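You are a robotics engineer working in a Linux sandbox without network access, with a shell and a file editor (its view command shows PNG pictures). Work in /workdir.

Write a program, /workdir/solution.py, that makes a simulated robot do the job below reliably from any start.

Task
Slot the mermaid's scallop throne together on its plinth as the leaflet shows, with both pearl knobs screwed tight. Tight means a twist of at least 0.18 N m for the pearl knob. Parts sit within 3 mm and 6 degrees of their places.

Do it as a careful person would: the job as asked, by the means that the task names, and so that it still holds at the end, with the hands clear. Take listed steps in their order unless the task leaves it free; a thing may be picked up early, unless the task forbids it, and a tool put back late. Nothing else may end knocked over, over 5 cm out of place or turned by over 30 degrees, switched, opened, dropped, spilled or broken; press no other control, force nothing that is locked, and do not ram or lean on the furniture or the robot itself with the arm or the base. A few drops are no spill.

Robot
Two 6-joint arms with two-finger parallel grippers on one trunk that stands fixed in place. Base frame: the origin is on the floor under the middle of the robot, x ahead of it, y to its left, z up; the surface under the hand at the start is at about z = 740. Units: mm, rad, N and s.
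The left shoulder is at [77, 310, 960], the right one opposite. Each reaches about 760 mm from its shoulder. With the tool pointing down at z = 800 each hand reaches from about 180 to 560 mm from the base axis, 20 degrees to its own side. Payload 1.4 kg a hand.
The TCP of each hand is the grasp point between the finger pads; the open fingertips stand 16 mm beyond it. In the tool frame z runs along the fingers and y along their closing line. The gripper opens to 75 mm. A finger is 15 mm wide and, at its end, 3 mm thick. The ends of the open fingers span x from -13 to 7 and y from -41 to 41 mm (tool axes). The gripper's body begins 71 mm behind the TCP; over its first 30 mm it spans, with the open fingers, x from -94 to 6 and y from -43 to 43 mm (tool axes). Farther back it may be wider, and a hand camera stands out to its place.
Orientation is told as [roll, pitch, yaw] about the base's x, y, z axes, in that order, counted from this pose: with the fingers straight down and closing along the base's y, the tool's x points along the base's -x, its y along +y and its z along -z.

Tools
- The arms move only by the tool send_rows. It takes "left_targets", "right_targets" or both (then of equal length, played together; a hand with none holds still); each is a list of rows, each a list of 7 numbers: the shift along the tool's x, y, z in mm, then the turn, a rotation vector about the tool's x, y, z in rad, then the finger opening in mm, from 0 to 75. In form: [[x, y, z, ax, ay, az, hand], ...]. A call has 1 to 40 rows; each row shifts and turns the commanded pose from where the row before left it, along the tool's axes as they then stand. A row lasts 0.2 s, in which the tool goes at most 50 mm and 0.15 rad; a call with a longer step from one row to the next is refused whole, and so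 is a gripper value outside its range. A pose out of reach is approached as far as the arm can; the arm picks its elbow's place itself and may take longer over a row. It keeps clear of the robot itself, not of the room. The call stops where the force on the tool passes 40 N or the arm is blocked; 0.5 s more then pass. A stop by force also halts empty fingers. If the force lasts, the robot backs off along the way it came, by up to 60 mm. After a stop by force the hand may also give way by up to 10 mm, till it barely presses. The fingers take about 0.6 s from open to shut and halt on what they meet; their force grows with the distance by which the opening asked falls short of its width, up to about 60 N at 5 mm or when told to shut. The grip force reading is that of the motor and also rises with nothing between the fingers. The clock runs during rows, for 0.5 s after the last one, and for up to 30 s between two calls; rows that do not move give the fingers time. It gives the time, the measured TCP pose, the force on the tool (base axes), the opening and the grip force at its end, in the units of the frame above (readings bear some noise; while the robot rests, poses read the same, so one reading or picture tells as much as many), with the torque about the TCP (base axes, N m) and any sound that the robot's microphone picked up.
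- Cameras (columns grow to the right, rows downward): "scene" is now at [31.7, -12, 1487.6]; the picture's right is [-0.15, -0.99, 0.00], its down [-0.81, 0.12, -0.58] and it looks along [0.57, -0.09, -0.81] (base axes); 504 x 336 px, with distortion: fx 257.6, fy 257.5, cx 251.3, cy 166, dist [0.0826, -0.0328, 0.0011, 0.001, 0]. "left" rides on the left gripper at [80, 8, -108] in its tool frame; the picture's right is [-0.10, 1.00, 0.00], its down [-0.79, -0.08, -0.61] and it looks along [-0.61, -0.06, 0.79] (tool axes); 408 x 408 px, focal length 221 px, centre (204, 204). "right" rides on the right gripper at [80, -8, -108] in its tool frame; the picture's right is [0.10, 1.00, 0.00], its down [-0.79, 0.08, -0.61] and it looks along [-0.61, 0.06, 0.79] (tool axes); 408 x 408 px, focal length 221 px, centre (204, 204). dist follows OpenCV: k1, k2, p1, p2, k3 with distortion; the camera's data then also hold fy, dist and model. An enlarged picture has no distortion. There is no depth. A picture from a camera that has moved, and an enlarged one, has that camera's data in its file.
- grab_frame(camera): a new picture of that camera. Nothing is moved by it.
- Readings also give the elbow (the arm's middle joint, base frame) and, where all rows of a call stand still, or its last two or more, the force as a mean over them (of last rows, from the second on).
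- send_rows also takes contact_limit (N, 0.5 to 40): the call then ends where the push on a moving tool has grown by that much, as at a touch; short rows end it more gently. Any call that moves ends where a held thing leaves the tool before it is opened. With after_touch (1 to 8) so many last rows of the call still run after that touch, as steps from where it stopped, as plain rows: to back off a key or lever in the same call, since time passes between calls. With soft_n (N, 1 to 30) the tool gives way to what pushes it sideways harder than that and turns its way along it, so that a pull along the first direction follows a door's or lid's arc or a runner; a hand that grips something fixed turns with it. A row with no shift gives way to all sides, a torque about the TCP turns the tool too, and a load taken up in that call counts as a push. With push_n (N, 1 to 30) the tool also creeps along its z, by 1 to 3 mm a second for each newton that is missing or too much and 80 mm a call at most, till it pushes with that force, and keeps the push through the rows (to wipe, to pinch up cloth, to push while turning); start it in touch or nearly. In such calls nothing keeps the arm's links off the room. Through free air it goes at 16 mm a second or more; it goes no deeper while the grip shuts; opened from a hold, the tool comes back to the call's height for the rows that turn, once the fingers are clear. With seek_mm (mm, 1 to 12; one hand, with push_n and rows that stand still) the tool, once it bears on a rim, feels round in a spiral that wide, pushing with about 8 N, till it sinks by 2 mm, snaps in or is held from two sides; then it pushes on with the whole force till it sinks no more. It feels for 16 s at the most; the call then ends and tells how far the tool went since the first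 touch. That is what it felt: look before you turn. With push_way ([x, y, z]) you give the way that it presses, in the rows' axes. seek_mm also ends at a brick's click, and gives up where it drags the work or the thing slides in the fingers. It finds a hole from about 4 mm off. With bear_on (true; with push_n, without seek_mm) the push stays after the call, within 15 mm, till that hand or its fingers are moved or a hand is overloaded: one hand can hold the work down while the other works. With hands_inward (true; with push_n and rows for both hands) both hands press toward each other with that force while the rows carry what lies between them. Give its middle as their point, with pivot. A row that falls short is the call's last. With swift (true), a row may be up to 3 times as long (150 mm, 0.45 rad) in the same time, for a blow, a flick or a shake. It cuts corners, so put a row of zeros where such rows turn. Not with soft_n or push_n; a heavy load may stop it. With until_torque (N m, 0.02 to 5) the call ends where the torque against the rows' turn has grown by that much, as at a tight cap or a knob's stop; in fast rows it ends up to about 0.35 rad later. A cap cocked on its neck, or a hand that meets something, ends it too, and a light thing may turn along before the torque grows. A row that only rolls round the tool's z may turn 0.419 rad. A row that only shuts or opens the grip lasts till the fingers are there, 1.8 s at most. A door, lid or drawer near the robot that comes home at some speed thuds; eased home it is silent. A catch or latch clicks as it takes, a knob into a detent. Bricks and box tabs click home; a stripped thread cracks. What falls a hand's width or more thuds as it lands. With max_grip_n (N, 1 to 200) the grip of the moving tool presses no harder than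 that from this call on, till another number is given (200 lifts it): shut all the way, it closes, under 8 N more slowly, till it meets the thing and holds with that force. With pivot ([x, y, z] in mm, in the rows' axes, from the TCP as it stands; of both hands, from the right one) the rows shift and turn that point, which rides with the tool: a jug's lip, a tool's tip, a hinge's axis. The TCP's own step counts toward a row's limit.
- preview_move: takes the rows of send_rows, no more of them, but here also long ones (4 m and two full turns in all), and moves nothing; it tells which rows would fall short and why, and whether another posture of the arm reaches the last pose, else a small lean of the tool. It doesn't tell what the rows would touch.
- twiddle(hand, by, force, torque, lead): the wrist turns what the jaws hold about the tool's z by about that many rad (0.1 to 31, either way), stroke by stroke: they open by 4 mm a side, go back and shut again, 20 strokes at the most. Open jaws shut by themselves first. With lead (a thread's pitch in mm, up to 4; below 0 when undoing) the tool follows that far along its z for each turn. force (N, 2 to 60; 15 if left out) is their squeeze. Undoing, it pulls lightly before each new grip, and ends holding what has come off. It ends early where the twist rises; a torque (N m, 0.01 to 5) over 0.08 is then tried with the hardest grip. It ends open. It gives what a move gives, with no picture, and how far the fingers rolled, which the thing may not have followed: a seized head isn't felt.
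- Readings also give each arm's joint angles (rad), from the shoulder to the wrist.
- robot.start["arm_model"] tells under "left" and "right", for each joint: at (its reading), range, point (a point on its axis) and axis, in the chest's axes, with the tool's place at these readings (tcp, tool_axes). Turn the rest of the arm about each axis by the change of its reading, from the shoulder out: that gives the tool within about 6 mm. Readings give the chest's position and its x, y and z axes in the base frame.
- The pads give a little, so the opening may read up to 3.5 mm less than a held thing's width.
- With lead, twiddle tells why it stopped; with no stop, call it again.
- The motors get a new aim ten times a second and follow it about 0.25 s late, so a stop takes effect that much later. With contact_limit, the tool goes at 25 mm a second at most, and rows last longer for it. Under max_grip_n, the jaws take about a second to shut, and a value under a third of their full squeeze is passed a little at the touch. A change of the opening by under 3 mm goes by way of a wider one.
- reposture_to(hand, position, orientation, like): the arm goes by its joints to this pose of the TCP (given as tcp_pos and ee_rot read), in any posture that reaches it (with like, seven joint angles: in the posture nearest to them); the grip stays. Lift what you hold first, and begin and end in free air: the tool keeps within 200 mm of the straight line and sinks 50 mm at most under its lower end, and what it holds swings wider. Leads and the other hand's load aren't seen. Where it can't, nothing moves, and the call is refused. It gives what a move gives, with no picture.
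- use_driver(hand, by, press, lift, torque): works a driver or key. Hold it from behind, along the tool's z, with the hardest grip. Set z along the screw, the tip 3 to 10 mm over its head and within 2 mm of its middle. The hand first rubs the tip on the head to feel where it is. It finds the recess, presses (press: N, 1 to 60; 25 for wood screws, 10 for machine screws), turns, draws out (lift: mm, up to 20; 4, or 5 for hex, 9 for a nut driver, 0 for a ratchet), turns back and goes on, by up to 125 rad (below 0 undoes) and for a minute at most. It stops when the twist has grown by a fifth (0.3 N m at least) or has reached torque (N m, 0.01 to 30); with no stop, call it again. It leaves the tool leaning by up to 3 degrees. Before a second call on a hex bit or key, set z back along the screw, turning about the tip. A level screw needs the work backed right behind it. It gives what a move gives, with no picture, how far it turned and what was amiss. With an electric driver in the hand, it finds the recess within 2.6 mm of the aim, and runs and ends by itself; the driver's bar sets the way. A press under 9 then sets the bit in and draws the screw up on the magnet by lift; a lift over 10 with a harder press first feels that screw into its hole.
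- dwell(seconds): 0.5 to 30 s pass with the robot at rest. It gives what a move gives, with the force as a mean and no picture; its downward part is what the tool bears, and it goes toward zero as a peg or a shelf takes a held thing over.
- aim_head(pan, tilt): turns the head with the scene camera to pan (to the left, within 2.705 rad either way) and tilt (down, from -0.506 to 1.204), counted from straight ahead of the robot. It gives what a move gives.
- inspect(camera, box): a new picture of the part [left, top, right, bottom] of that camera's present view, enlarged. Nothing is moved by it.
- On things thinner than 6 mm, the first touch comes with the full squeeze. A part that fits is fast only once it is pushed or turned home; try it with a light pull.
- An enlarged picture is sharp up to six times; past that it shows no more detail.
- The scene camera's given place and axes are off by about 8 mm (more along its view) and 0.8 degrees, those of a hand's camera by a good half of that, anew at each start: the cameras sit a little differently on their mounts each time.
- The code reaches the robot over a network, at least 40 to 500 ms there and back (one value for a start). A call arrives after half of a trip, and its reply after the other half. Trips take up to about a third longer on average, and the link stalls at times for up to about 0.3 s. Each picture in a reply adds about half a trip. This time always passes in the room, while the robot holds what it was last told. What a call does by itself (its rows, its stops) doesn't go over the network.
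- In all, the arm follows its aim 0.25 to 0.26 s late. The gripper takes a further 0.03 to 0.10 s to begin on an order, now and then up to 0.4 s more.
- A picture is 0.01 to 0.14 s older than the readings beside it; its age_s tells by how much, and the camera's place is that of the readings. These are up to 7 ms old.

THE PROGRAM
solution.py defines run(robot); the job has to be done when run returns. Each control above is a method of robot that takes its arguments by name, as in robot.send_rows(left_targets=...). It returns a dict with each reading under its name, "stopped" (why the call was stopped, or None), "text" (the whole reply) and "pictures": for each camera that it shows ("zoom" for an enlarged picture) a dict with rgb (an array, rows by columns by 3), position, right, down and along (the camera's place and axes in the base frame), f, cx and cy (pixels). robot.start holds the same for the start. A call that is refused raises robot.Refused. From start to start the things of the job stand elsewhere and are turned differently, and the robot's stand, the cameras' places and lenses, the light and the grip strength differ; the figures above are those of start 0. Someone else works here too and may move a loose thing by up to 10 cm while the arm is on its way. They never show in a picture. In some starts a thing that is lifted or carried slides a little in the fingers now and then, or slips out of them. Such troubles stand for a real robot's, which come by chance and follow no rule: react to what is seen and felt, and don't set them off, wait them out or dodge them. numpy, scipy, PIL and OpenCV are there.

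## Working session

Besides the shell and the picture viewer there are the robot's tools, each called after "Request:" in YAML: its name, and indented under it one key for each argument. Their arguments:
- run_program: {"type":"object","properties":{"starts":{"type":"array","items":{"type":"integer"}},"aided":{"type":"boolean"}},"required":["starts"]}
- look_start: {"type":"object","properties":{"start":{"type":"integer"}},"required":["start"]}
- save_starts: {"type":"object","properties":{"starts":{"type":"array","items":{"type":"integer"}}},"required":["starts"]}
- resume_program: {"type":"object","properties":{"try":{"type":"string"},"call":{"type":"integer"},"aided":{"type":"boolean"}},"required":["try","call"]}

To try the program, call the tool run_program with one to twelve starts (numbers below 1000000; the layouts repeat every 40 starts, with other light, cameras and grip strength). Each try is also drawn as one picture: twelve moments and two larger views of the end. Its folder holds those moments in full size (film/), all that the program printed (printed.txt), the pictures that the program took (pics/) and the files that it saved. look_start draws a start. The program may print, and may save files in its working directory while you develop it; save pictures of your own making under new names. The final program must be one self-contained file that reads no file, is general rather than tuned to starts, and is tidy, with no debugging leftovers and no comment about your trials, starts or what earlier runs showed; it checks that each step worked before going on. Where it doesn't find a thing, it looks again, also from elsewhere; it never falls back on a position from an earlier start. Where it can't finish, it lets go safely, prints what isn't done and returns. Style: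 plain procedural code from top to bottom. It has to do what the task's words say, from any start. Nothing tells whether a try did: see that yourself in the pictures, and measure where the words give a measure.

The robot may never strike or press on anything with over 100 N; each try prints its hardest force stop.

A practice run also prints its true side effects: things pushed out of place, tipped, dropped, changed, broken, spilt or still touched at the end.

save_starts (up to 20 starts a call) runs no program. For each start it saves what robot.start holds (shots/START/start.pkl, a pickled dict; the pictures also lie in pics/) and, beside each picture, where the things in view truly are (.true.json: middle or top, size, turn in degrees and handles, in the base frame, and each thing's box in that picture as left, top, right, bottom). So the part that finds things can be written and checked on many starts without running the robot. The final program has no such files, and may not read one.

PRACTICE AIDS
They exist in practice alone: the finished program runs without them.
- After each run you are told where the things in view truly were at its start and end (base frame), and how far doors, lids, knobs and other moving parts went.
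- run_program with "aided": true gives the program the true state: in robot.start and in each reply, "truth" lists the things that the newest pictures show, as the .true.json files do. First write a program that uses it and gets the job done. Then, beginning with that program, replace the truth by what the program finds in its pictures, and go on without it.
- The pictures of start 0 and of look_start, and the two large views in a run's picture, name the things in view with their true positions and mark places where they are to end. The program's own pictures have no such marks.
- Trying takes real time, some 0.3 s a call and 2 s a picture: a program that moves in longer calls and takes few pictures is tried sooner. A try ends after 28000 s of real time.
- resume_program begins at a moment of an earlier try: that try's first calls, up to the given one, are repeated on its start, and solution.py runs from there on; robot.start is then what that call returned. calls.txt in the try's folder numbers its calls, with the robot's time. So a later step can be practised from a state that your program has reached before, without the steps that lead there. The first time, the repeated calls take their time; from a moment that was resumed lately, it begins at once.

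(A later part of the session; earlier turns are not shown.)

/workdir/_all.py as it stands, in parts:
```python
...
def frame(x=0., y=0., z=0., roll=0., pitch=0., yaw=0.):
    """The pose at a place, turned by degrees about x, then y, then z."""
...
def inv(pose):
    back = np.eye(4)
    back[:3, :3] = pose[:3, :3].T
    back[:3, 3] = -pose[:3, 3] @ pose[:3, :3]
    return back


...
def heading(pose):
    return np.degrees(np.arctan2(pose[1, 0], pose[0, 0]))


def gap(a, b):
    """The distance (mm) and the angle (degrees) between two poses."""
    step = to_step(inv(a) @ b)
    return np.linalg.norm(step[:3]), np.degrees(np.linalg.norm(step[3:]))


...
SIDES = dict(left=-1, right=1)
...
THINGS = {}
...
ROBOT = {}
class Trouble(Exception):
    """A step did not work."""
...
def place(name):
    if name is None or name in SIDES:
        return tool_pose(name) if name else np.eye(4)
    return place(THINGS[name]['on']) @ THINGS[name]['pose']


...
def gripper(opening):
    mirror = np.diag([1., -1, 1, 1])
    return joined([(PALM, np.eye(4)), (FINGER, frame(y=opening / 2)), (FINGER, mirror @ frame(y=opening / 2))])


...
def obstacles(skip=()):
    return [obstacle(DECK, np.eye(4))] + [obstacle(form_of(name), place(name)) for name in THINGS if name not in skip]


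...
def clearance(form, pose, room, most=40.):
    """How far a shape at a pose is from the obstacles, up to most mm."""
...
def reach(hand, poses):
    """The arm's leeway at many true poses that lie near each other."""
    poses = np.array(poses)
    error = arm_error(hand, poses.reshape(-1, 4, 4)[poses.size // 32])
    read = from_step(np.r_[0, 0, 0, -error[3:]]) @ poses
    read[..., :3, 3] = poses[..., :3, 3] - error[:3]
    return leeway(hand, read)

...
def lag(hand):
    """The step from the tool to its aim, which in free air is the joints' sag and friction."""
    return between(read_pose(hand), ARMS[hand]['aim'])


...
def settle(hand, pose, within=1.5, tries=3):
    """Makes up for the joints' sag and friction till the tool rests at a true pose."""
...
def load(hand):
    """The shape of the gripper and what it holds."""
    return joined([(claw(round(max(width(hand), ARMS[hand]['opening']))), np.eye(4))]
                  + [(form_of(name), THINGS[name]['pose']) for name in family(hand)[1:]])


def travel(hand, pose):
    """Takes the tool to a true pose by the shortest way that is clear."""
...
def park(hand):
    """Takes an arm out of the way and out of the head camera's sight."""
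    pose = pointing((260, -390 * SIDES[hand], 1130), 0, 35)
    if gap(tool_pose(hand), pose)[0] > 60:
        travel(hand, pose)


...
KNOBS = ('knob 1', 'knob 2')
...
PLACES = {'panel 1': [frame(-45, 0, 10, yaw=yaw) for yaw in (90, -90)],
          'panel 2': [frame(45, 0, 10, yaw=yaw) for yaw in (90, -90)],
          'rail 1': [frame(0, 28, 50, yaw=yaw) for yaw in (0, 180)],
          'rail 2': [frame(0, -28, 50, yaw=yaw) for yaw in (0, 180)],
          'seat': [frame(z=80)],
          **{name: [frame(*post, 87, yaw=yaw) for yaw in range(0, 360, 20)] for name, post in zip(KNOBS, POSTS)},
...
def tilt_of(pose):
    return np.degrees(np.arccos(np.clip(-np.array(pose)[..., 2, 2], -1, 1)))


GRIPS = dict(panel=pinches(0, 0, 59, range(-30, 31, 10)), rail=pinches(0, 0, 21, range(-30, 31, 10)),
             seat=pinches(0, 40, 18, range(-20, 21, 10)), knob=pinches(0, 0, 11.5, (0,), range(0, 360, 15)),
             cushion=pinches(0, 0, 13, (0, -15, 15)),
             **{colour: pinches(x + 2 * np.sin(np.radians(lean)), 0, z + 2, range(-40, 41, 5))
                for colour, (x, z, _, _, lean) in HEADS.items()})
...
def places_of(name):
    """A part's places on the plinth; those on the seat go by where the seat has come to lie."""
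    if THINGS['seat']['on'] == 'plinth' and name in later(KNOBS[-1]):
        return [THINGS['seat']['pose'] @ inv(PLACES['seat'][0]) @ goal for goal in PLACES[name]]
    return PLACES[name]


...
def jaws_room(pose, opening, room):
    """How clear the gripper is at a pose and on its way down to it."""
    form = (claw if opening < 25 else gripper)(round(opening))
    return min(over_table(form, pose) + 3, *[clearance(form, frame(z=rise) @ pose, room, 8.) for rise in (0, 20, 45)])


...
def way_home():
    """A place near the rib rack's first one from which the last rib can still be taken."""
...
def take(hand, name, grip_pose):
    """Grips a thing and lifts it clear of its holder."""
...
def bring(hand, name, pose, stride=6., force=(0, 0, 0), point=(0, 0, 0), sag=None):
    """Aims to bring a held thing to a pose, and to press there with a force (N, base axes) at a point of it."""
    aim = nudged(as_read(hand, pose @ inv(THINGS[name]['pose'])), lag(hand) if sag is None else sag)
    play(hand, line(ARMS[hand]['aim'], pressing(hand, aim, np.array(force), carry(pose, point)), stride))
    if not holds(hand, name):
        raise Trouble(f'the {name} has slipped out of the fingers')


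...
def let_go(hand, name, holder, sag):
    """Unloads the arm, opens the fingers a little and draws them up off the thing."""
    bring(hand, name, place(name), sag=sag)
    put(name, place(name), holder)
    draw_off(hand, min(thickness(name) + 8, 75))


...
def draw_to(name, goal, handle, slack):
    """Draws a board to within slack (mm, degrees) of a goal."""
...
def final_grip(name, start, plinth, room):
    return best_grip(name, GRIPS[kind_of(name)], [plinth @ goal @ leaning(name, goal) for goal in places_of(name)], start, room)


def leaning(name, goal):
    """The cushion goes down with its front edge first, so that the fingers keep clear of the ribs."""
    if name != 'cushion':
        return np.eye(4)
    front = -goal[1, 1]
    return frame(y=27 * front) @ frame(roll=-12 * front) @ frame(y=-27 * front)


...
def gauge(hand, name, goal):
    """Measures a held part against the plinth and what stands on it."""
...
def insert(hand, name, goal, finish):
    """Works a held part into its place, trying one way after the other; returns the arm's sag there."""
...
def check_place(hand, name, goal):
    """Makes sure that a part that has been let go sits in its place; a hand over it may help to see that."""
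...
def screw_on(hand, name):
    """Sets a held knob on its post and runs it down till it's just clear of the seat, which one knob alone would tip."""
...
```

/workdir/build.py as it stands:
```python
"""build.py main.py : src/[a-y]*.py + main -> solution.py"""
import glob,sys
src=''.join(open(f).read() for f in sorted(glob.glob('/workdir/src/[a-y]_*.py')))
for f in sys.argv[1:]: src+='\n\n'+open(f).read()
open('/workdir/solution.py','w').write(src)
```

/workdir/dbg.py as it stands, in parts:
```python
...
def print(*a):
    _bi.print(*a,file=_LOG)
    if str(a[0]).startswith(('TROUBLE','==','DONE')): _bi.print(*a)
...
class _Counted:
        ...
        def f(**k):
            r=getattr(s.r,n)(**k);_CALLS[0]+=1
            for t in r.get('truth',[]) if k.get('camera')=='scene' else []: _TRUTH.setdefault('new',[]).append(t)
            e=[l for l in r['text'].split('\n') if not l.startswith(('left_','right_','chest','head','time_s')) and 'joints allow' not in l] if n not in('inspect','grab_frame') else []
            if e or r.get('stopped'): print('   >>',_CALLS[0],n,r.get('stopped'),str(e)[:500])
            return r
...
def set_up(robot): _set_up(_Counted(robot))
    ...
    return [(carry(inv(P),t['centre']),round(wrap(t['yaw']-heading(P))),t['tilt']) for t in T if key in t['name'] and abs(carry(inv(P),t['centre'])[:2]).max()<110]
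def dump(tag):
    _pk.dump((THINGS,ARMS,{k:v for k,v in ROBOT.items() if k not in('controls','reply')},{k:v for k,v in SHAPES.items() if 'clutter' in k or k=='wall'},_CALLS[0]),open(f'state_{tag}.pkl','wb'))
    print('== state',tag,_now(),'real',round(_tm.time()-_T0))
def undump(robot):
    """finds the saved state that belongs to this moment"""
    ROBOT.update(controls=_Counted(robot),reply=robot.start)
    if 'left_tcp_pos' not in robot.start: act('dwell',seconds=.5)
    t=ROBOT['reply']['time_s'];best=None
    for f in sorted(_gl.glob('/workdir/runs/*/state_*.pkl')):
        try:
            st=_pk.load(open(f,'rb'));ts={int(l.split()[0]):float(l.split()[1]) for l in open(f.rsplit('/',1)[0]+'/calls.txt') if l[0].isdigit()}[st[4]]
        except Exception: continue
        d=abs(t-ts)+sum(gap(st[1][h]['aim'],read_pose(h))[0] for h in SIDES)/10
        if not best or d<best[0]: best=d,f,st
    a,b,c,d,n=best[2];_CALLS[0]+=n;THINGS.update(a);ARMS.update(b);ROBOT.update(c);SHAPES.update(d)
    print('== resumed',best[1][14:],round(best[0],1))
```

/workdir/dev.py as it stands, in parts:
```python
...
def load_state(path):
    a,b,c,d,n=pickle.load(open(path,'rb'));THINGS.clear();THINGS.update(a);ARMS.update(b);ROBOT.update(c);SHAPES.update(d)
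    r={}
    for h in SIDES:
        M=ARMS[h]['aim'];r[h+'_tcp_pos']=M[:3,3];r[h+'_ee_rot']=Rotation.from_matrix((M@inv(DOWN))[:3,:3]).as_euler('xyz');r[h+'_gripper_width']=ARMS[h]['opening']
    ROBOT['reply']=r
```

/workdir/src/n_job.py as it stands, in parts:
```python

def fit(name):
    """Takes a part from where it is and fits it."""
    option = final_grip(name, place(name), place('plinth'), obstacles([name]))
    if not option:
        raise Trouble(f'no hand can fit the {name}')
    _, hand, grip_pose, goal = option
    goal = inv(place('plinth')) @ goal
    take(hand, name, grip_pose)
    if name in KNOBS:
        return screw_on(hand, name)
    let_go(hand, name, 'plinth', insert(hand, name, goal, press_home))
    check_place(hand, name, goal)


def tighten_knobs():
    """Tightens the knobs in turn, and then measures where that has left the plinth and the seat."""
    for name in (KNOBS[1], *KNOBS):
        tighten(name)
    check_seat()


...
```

```bash
cd /workdir; python3 - <<'E'
import re
p='src/n_job.py';s=open(p).read()
old=s[s.index('def fit(name):'):s.index('def tighten_knobs')]
new='''def lay_cushion(hand, goal):
    """Lays the cushion on the seat, front edge first; returns the arm's sag there."""
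    name, leant = 'cushion', goal @ leaning('cushion', goal)
    travel(hand, frame(z=45) @ place('plinth') @ leant @ inv(THINGS[name]['pose']))
    for rise in (22, 9):
        bring(hand, name, frame(z=rise) @ place('plinth') @ leant)
        gauge(hand, name, goal)
    for rise in (5, 3.5):
        bring(hand, name, frame(z=rise) @ place('plinth') @ leant)
    settle(hand, frame(z=2) @ place('plinth') @ leant @ inv(THINGS[name]['pose']), 1.)
    sag = lag(hand)
    bring(hand, name, frame(z=-2) @ place(name), 3, (0, 0, -1.5), sag=sag)
    return sag


def fit(name):
    """Takes a part from where it is and fits it."""
    option = final_grip(name, place(name), place('plinth'), obstacles([name]))
    if not option:
        raise Trouble(f'no hand can fit the {name}')
    _, hand, grip_pose, target = option
    goal = min(places_of(name), key=lambda pose: gap(place('plinth') @ pose, target)[1])
    take(hand, name, grip_pose)
    if name in KNOBS:
        return screw_on(hand, name)
    let_go(hand, name, 'plinth', lay_cushion(hand, goal) if name == 'cushion' else insert(hand, name, goal, press_home))
    check_place(hand, name, goal)


def return_rack():
    """Draws the rib rack back to about where it stood, by its last rib."""
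    draw_to('rib rack', way_home(), 'pink 1', (12, 6))


'''
open(p,'w').write(s.replace(old,new))
E
cat > main2.py <<'E'
def run(robot):
    try:
        undump(robot)
        return_rack();print('rack',gap(place('rib rack'),ROBOT['rack home']));dump('rack')
        for n in list(PLACES)[-2:]:
            if THINGS[n]['on']!='plinth':
                fit(n);dump(n.replace(' ',''))
        for h in SIDES: park(h)
    except Trouble as e:
        print('TROUBLE',e);dump('trouble')
E
python3 build.py dbg.py main2.py; tail -3 runs/027_start1/calls.txt
```

```text
701 1194.0 s send_rows
702 1194.0 s inspect
703 1194.9 s inspect
```

Request:
resume_program:
  try: "027_start1"
  call: 705
  aided: true

```text
refused: call: 1 to 703 in that try
```

```bash
cd /workdir; ls runs/027_start1 | grep -v jpg | head -20; tail -5 runs/027_start1/log.txt | cut -c1-250; python3 - <<'E'
s=open('dbg.py').read()
s=s.replace("""st=_pk.load(open(f,'rb'));ts={int(l.split()[0]):float(l.split()[1]) for l in open(f.rsplit('/',1)[0]+'/calls.txt') if l[0].isdigit()}[st[4]]""",
"""st=_pk.load(open(f,'rb'));ts=st[2].get('_time') or [float(l.split()[1]) for l in open(f.rsplit('/',1)[0]+'/calls.txt') if l[0].isdigit() and int(l.split()[0])<=st[4]][-1]""")
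s=s.replace("def dump(tag):\n","def dump(tag):\n    ROBOT['_time']=ROBOT['reply']['time_s']\n")
open('dbg.py','w').write(s)
E
python3 build.py dbg.py main2.py
```

```text
calls.txt
film
film.png
log.txt
pics
printed.txt
solution.py
state_orange1.pkl
state_orange2.pkl
state_purple1.pkl
state_purple2.pkl
state_yellow1.pkl
state_yellow2.pkl
    spot plinth share [84]  [358.  -30.4] -77.7
    sight left True share [75] sd [0.1 0.1 0.2 0.  0.1 0. ] err [  8.6 -14.2   0.3] [ 1.9 -2.6 -1.8] 
    remeasure yellow 2 True share [76 86]  [-0.1 -0.2 -0.2 -0.5  2.5 -0. ] o31
PLACED [1194s #705] yellow 2 [-0.1 -0.2 -0.2] [-0.5  2.5 -0. ] [(array([ 40.3,  40.5, 144. ]), 0, 3), (array([-38.5,  39.9, 144. ]), -180, 3)]
== state yellow2 [1194s #705] real 543
```

Request:
resume_program:
  try: "027_start1"
  call: 703
  aided: true

```text
start 1: the program ran to its end; ended at 1325 s after 86 calls; force stops 0; side effects: none; picture: runs/028_start1/film.png
truly, at the start (base frame, mm): throne plinth middle [476.0, -107.0, 789.0], turned -104.0 degrees; teal side panel middle [445.0, -404.0, 783.0], turned -89.0 degrees; blue cross rail middle [361.0, -406.0, 763.0], turned -89.0 degrees; teal side panel middle [487.0, -403.0, 783.0], turned -89.0 degrees; blue cross rail middle [403.0, -405.0, 763.0], turned -89.0 degrees; throne seat middle [436.0, -265.0, 751.0], turned -9.0 degrees; pink shell rib middle [545.0, 290.0, 808.0], turned -99.0 degrees; yellow shell rib middle [568.0, 167.0, 803.0], turned -99.0 degrees; yellow shell rib middle [443.0, 187.0, 803.0], turned -99.0 degrees; orange shell rib middle [500.0, 275.0, 792.0], turned -99.0 degrees; orange shell rib middle [583.0, 262.0, 792.0], turned -99.0 degrees; purple shell rib middle [526.0, 173.0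, 780.0], turned -99.0 degrees; purple shell rib middle [459.0, 285.0, 780.0], turned -99.0 degrees; red velvet cushion middle [556.0, 55.0, 749.0], turned -13.0 degrees; pearl knob middle [328.0, -7.0, 752.0], turned 26.0 degrees; pearl knob middle [400.0, 29.0, 752.0], turned -121.0 degrees
truly, at the end (base frame, mm): throne plinth middle [352.0, -20.0, 789.0], turned -78.0 degrees; teal side panel middle [361.0, -64.0, 785.0], turned 12.0 degrees; throne seat middle [353.0, -21.0, 831.0], turned -78.0 degrees; pink shell rib middle [391.0, -12.0, 889.0], turned 101.0 degrees; yellow shell rib middle [400.0, -51.0, 884.0], turned -78.0 degrees; yellow shell rib middle [383.0, 26.0, 884.0], turned 102.0 degrees; orange shell rib middle [379.0, 50.0, 873.0], turned 102.0 degrees; orange shell rib middle [405.0, -75.0, 873.0], turned -78.0 degrees; purple shell rib middle [375.0, 67.0, 860.0], turned 102.0 degrees; purple shell rib middle [409.0, -92.0, 860.0], turned -78.0 degrees; red velvet cushion middle [447.0, -151.0, 749.0], turned -42.0 degrees; pearl knob middle [332.0, -94.0, 839.0], turned 120.0 degrees; pearl knob middle [304.0, 39.0, 839.0], turned -154.0 degrees; rib rack middle [481.0, 230.0, 751.0], turned -105.0 degrees; throne leaflet middle [716.0, -147.0, 873.0], turned -99.0 degrees; panel rack middle [424.0, -404.0, 748.0], turned -89.0 degrees
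truly, parts that move: teal mailer right inner wall turns from 90 (shut) to 0 (open) degrees: -0 at the start, -0 to -0 on the way, -0 at the end; teal mailer right wall top turns from 90 (shut) to 0 (open) degrees: -0 at the start, -0 to -0 on the way, -0 at the end
== resumed 027_start1/state_yellow2.pkl 1.0
== state rack [1254s #750] real 581
== state pink1 [1324s #791] real 743
TROUBLE no hand can fit the cushion
== state trouble [1324s #791] real 743
```

```bash
cd /workdir; cut -c1-220 runs/028_start1/log.txt | grep -v "bring\|spot" | head -60; cat > m19.py <<'E'
from dev import *
load_state('runs/028_start1/state_trouble.pkl')
n='cushion';room=obstacles([n]);P=place('plinth')
print(place(n)[:3,3],heading(place(n)))
for goal in places_of(n):
  G=P@goal@leaning(n,goal)
  for g in GRIPS[n]:
    print(round(float(tilt_of(g))),[ (h,int(reach(h,[frame(z=20)@place(n)@g])[0]),int(reach(h,[frame(z=30)@G@g])[0])) for h in SIDES],round(jaws_room(place(n)@g,75,room),1),round(jaws_room(G@g,61,room),1), round(clearance(gripper(61),G@g,room,20),1))
E
python3 m19.py | head -30
```

```text
== resumed 027_start1/state_yellow2.pkl 1.0
DRAG [1195s #705] rib rack left 0 by [-19.2  41.6   0.    0.    0.    1.5]
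    travel [1199s #706] left [-2.  -1.9 -0.8 -0.2 -0.4 -0.1]
    sight left True share [72] sd [0.1 0.1 0.2 0.1 0.1 0.1] err [  6.8 -13.3   0.8] [ 2.5 -1.  -2.7] 
    remeasure pink 1 False share [39 39]  [0. 0. 0. 0. 0. 0.] o1
   at grip [1205s #711] [-0.2  0.9  1.2  0.   0.2  0.1]
   dragged [1215s #719] [ 1.6 -9.2  0.   0.   0.  -7.2] o2
DRAG [1215s #719] rib rack left 0 by [-2.7  8.9  0.   0.   0.   7.2]
    travel [1218s #720] left [ 0.4 -2.7  4.5  0.3 -0.4 -0.4]
    sight left True share [83] sd [0.1 0.1 0.2 0.1 0.1 0.1] err [  6.4 -11.6   1.9] [ 2.2 -1.4 -2.3] 
    remeasure pink 1 True share [67 95]  [-0.3  0.3  0.   0.1  0.2  2.5] o3
   at grip [1226s #727] [ 0.2  0.   2.2  0.1  0.2 -0.2]
   dragged [1235s #735] [ 0.2 -6.8  0.   0.   0.  -6.6] o4
DRAG [1235s #735] rib rack left 0 by [-0.9  6.7  0.   0.   0.   6.6]
    travel [1238s #736] left [-0.  -1.8  4.4 -0.  -0.1 -0.4]
    sight left True share [84] sd [0.1 0.1 0.2 0.1 0.1 0.1] err [  6.6 -11.5   1.8] [ 2.2 -1.4 -2.2] 
    remeasure pink 1 True share [84 93]  [ 0.1  0.1  0.   0.2 -0.  -1.5] o5
   at grip [1244s #742] [ 0.1  0.5  0.3 -0.1  0.   0.4]
   dragged [1254s #750] [-1.3 -6.9  0.   0.   0.  -6.1] o6
rack (np.float64(32.36708170838376), np.float64(6.104258324862334))
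== state rack [1254s #750] real 581
TAKE [1254s #750] pink 1 left tilt 20 reach [47.5]
    travel [1265s #752] left [ 1.5  2.4  3.1 -0.2  0.4  0.3]
    sight left True share [76] sd [0.2 0.2 0.4 0.1 0.3 0.1] err [  1.3 -12.    0.4] [ 2.2 -0.9 -2.6] 
    remeasure pink 1 True share [88 87]  [ 0.4 -0.3  0.5  0.4  0.3  2.8] o7
   at grip [1270s #757] [-1.   0.4  0.1 -0.2  0.1 -0.2]
   taken [1273s #759] width 4.9
    travel [1285s #761] left [ 2.4 -2.9 -0.5 -0.2 -0.3 -0.2]
    sight left True share [73] sd [0.4 0.1 0.4 0.1 0.1 0.1] err [  8.1 -14.7   1. ] [ 1.9 -2.8 -1.5] 
    in_hand pink 1 [86. 81.] [ 0.1 -0.   1.4  0.1  0.1  0. ] o8
   gauged [1285s #763] [ 4.1  1.5 47.6] [-8.2 -4.9 -0.2]
    sight left True share [77] sd [0.3 0.1 0.3 0.1 0.1 0.1] err [  8.1 -13.8   0.9] [ 2.  -2.6 -1.4] 
    in_hand pink 1 [80. 74.] [-0.3  0.   0.6  0.   0.1  0.2] o9
   gauged [1289s #767] [ 5.  -0.6 19.6] [-7.7 -5.9 -0.5]
    sight left True share [78] sd [0.3 0.2 0.3 0.1 0.1 0.1] err [  8.1 -14.9  -1.2] [ 1.8 -2.7 -1.1] 
    in_hand pink 1 [77. 96.] [ 0.8  0.1 -1.1 -0.4  0.2 -0.2] o10
   gauged [1304s #778] [-3.   0.2 24.2] [-8.   5.1  0.8]
     wiggled [ 1.2 -0.6 -1.1] [-0.1 -0.4 -0.1]
    sight left True share [72] sd [0.3 0.1 0.2 0.1 0.1 0.1] err [  9.  -14.8  -0.1] [ 1.4 -2.6 -1.9] 
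    in_hand pink 1 [76. 93.] [-0.3 -0.1  0.1  0.6  0.   0.1] o11
   gauged [1318s #786] [ 0.1  0.3 -0.1] [ 0.6 -0.3 -1. ]
    sight left True share [69] sd [0.3 0.1 0.3 0.  0.1 0. ] err [ 10.4 -14.2  -1.9] [ 1.5 -2.3 -1.9] 
    remeasure pink 1 True share [81 93]  [ 0.   0.2 -1.8 -0.3 -0.5 -0.8] o12
PLACED [1324s #791] pink 1 [ 0.   0.2 -1.8] [-0.3 -0.5 -0.8] [(array([  0.3,  39.8, 149. ]), 179, 1)]
== state pink1 [1324s #791] real 743
TROUBLE no hand can fit the cushion
== state trouble [1324s #791] real 743
[ 456.31 -159.66  740.  ] -40.44926359353737
0 [('left', -105, 50), ('right', 85, -8)] -10.4 3.4 3.4
0 [('left', -103, -70), ('right', 16, 82)] -28.9 3.4 3.4
15 [('left', -40, 93), ('right', 107, -25)] -11.0 1.9 1.9
15 [('left', -105, -83), ('right', 2, 107)] -19.3 1.9 1.9
15 [('left', -165, -6), ('right', 58, 4)] -17.5 1.9 1.9
15 [('left', -102, -60), ('right', 27, 53)] -26.8 1.9 1.9
0 [('left', -105, -70), ('right', 85, 82)] -10.4 3.4 3.4
0 [('left', -103, 50), ('right', 16, -8)] -28.9 3.4 3.4
15 [('left', -40, -83), ('right', 107, 107)] -11.0 1.9 1.9
15 [('left', -105, 93), ('right', 2, -25)] -19.3 1.9 1.9
15 [('left', -165, -60), ('right', 58, 53)] -17.5 1.9 1.9
15 [('left', -102, -6), ('right', 27, 4)] -26.8 1.9 1.9
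```

View /workdir/runs/028_start1/film.png

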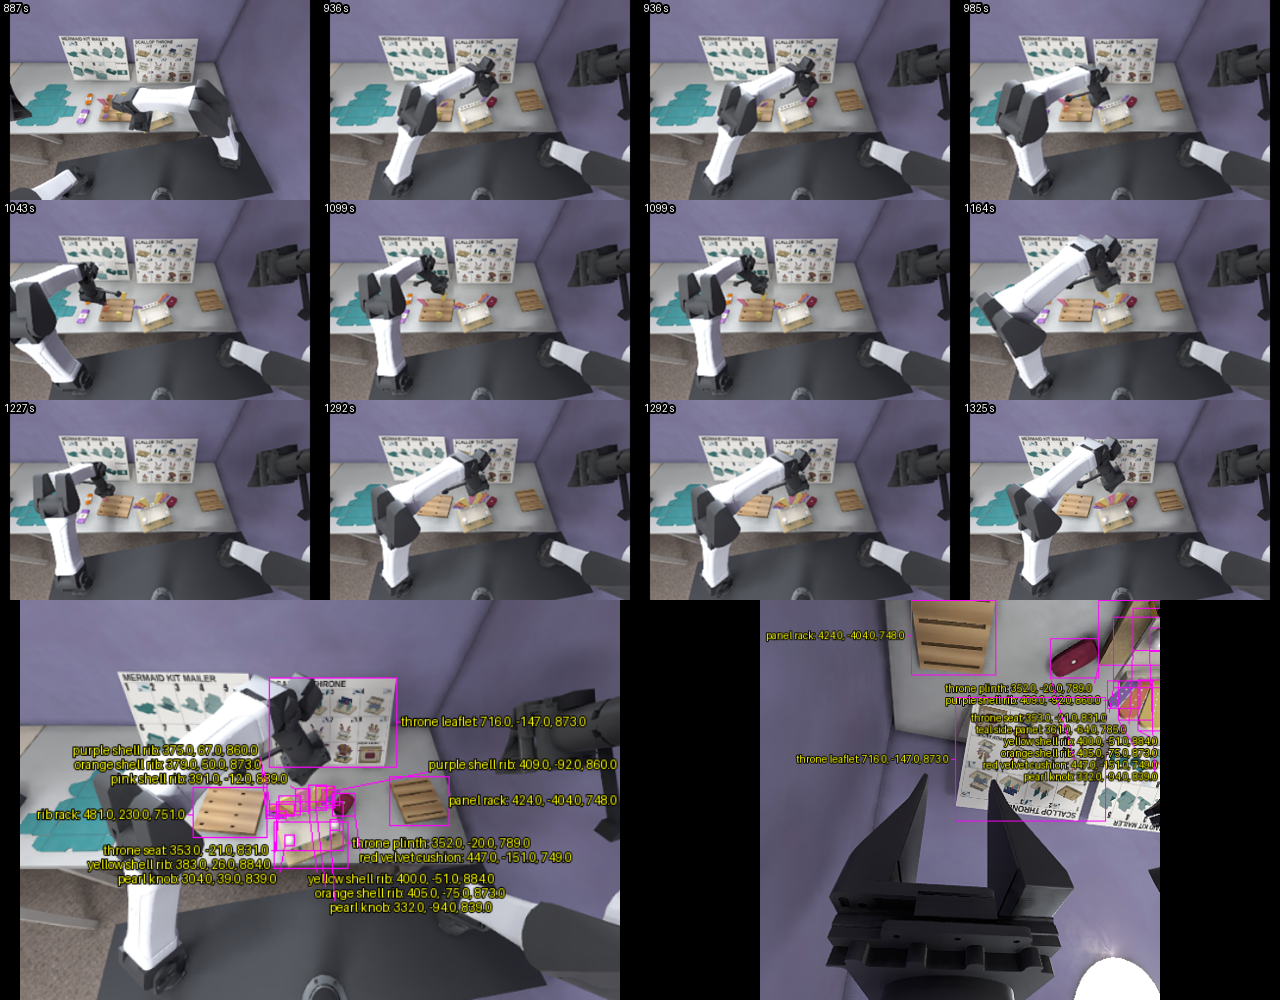

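```bash
cd /workdir
cat > main3.py <<'E'
def run(robot):
    global table_map
    tm=table_map
    def table_map():
        c=tm();_pk.dump({k:v for k,v in c.items() if isinstance(k,str)},open('chart.pkl','wb'));return c
    try:
        set_up(robot)
    except Exception as e:
        print('TROUBLE',repr(e))
    dump('setup')
E
python3 build.py dbg.py main3.py; cat m16.py lay.py
```

```text
from dev import *
import dev,time,lay,m12
W=pickle.load(open('worlds.pkl','rb'))
def world(s):
    T,S,tb=W[s];THINGS.clear();THINGS.update({k:dict(v) for k,v in T.items()})
    for k in S:
        if 'clutter' in k or k=='wall': SHAPES[k]=wire(S[k]['solids'],15.)
    for n,p in IN_RIB_RACK.items(): THINGS[n]['pose']=p
    ROBOT['table']=tb
    for h in SIDES: ARMS[h]=dict(sightings=[],opening=75)
if __name__=='__main__':
  import sys
  if len(sys.argv)>1:
    for c in('purple','orange','yellow'): PLACES[c+' 1'],PLACES[c+' 2']=PLACES[c+' 2'],PLACES[c+' 1']
  ims=[]
  for s in range(10):
    world(s);t=time.time();sc,P,R=plan_places()
    print(s,round(sc),P[:2,3],heading(P),'rack',R[:2,3]-place('rib rack')[:2,3],round(heading(R)-heading(place('rib rack'))),round(time.time()-t,1),[(n,round(merits(P[None],R[None],[n])[0,0])) for n in PLACES if merits(P[None],R[None],[n])[0,0]<30])
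    L=dict(plinth=place('plinth'),seat=place('seat'),ribs=place('rib rack'),rack=place('plate rack'),cushion=place('cushion'),knobs=[place(k) for k in KNOBS])
    ims.append(m12.top(L,[('plinth',P,(255,0,0)),('rib rack',R,(0,0,255))]+[(n,place(n),(0,160,0)) for n in THINGS if 'clutter' in n or n=='wall'],str(s)))
  show(ims,cols=4,width=2000)
from kin import *
import json
def layout(s):
    D={}
    for c in ('scene','right','left'):
        for t in json.load(open(f'/workdir/shots/{s}/pics/000_{c}.true.json'))['things']:
            L=D.setdefault(t['name'].split()[0] if 'rib' in t['name'] else t['name'].split()[-1],[])
            if not any(u['centre']==t['centre'] for u in L): L.append(t)
    P=lambda t,o=(0,0,0):T(rz(np.radians(t['yaw'])),(*t['centre'][:2],740))@T(p=o)
    return dict(plinth=P(D['plinth'][0]),ribs=P(D['pink'][0],(75,-21,0)),seat=P(D['seat'][0]),cushion=P(D['cushion'][0]),rack=P(min(D['panel'],key=lambda t:t['centre'][0]),(0,-21,0)),knobs=[P(t) for t in D['knob']])
HEAD=dict(p=(0,93.2),y=(23.9,84.6),o=(35.7,64.1),u=(32.9,39.9))
```

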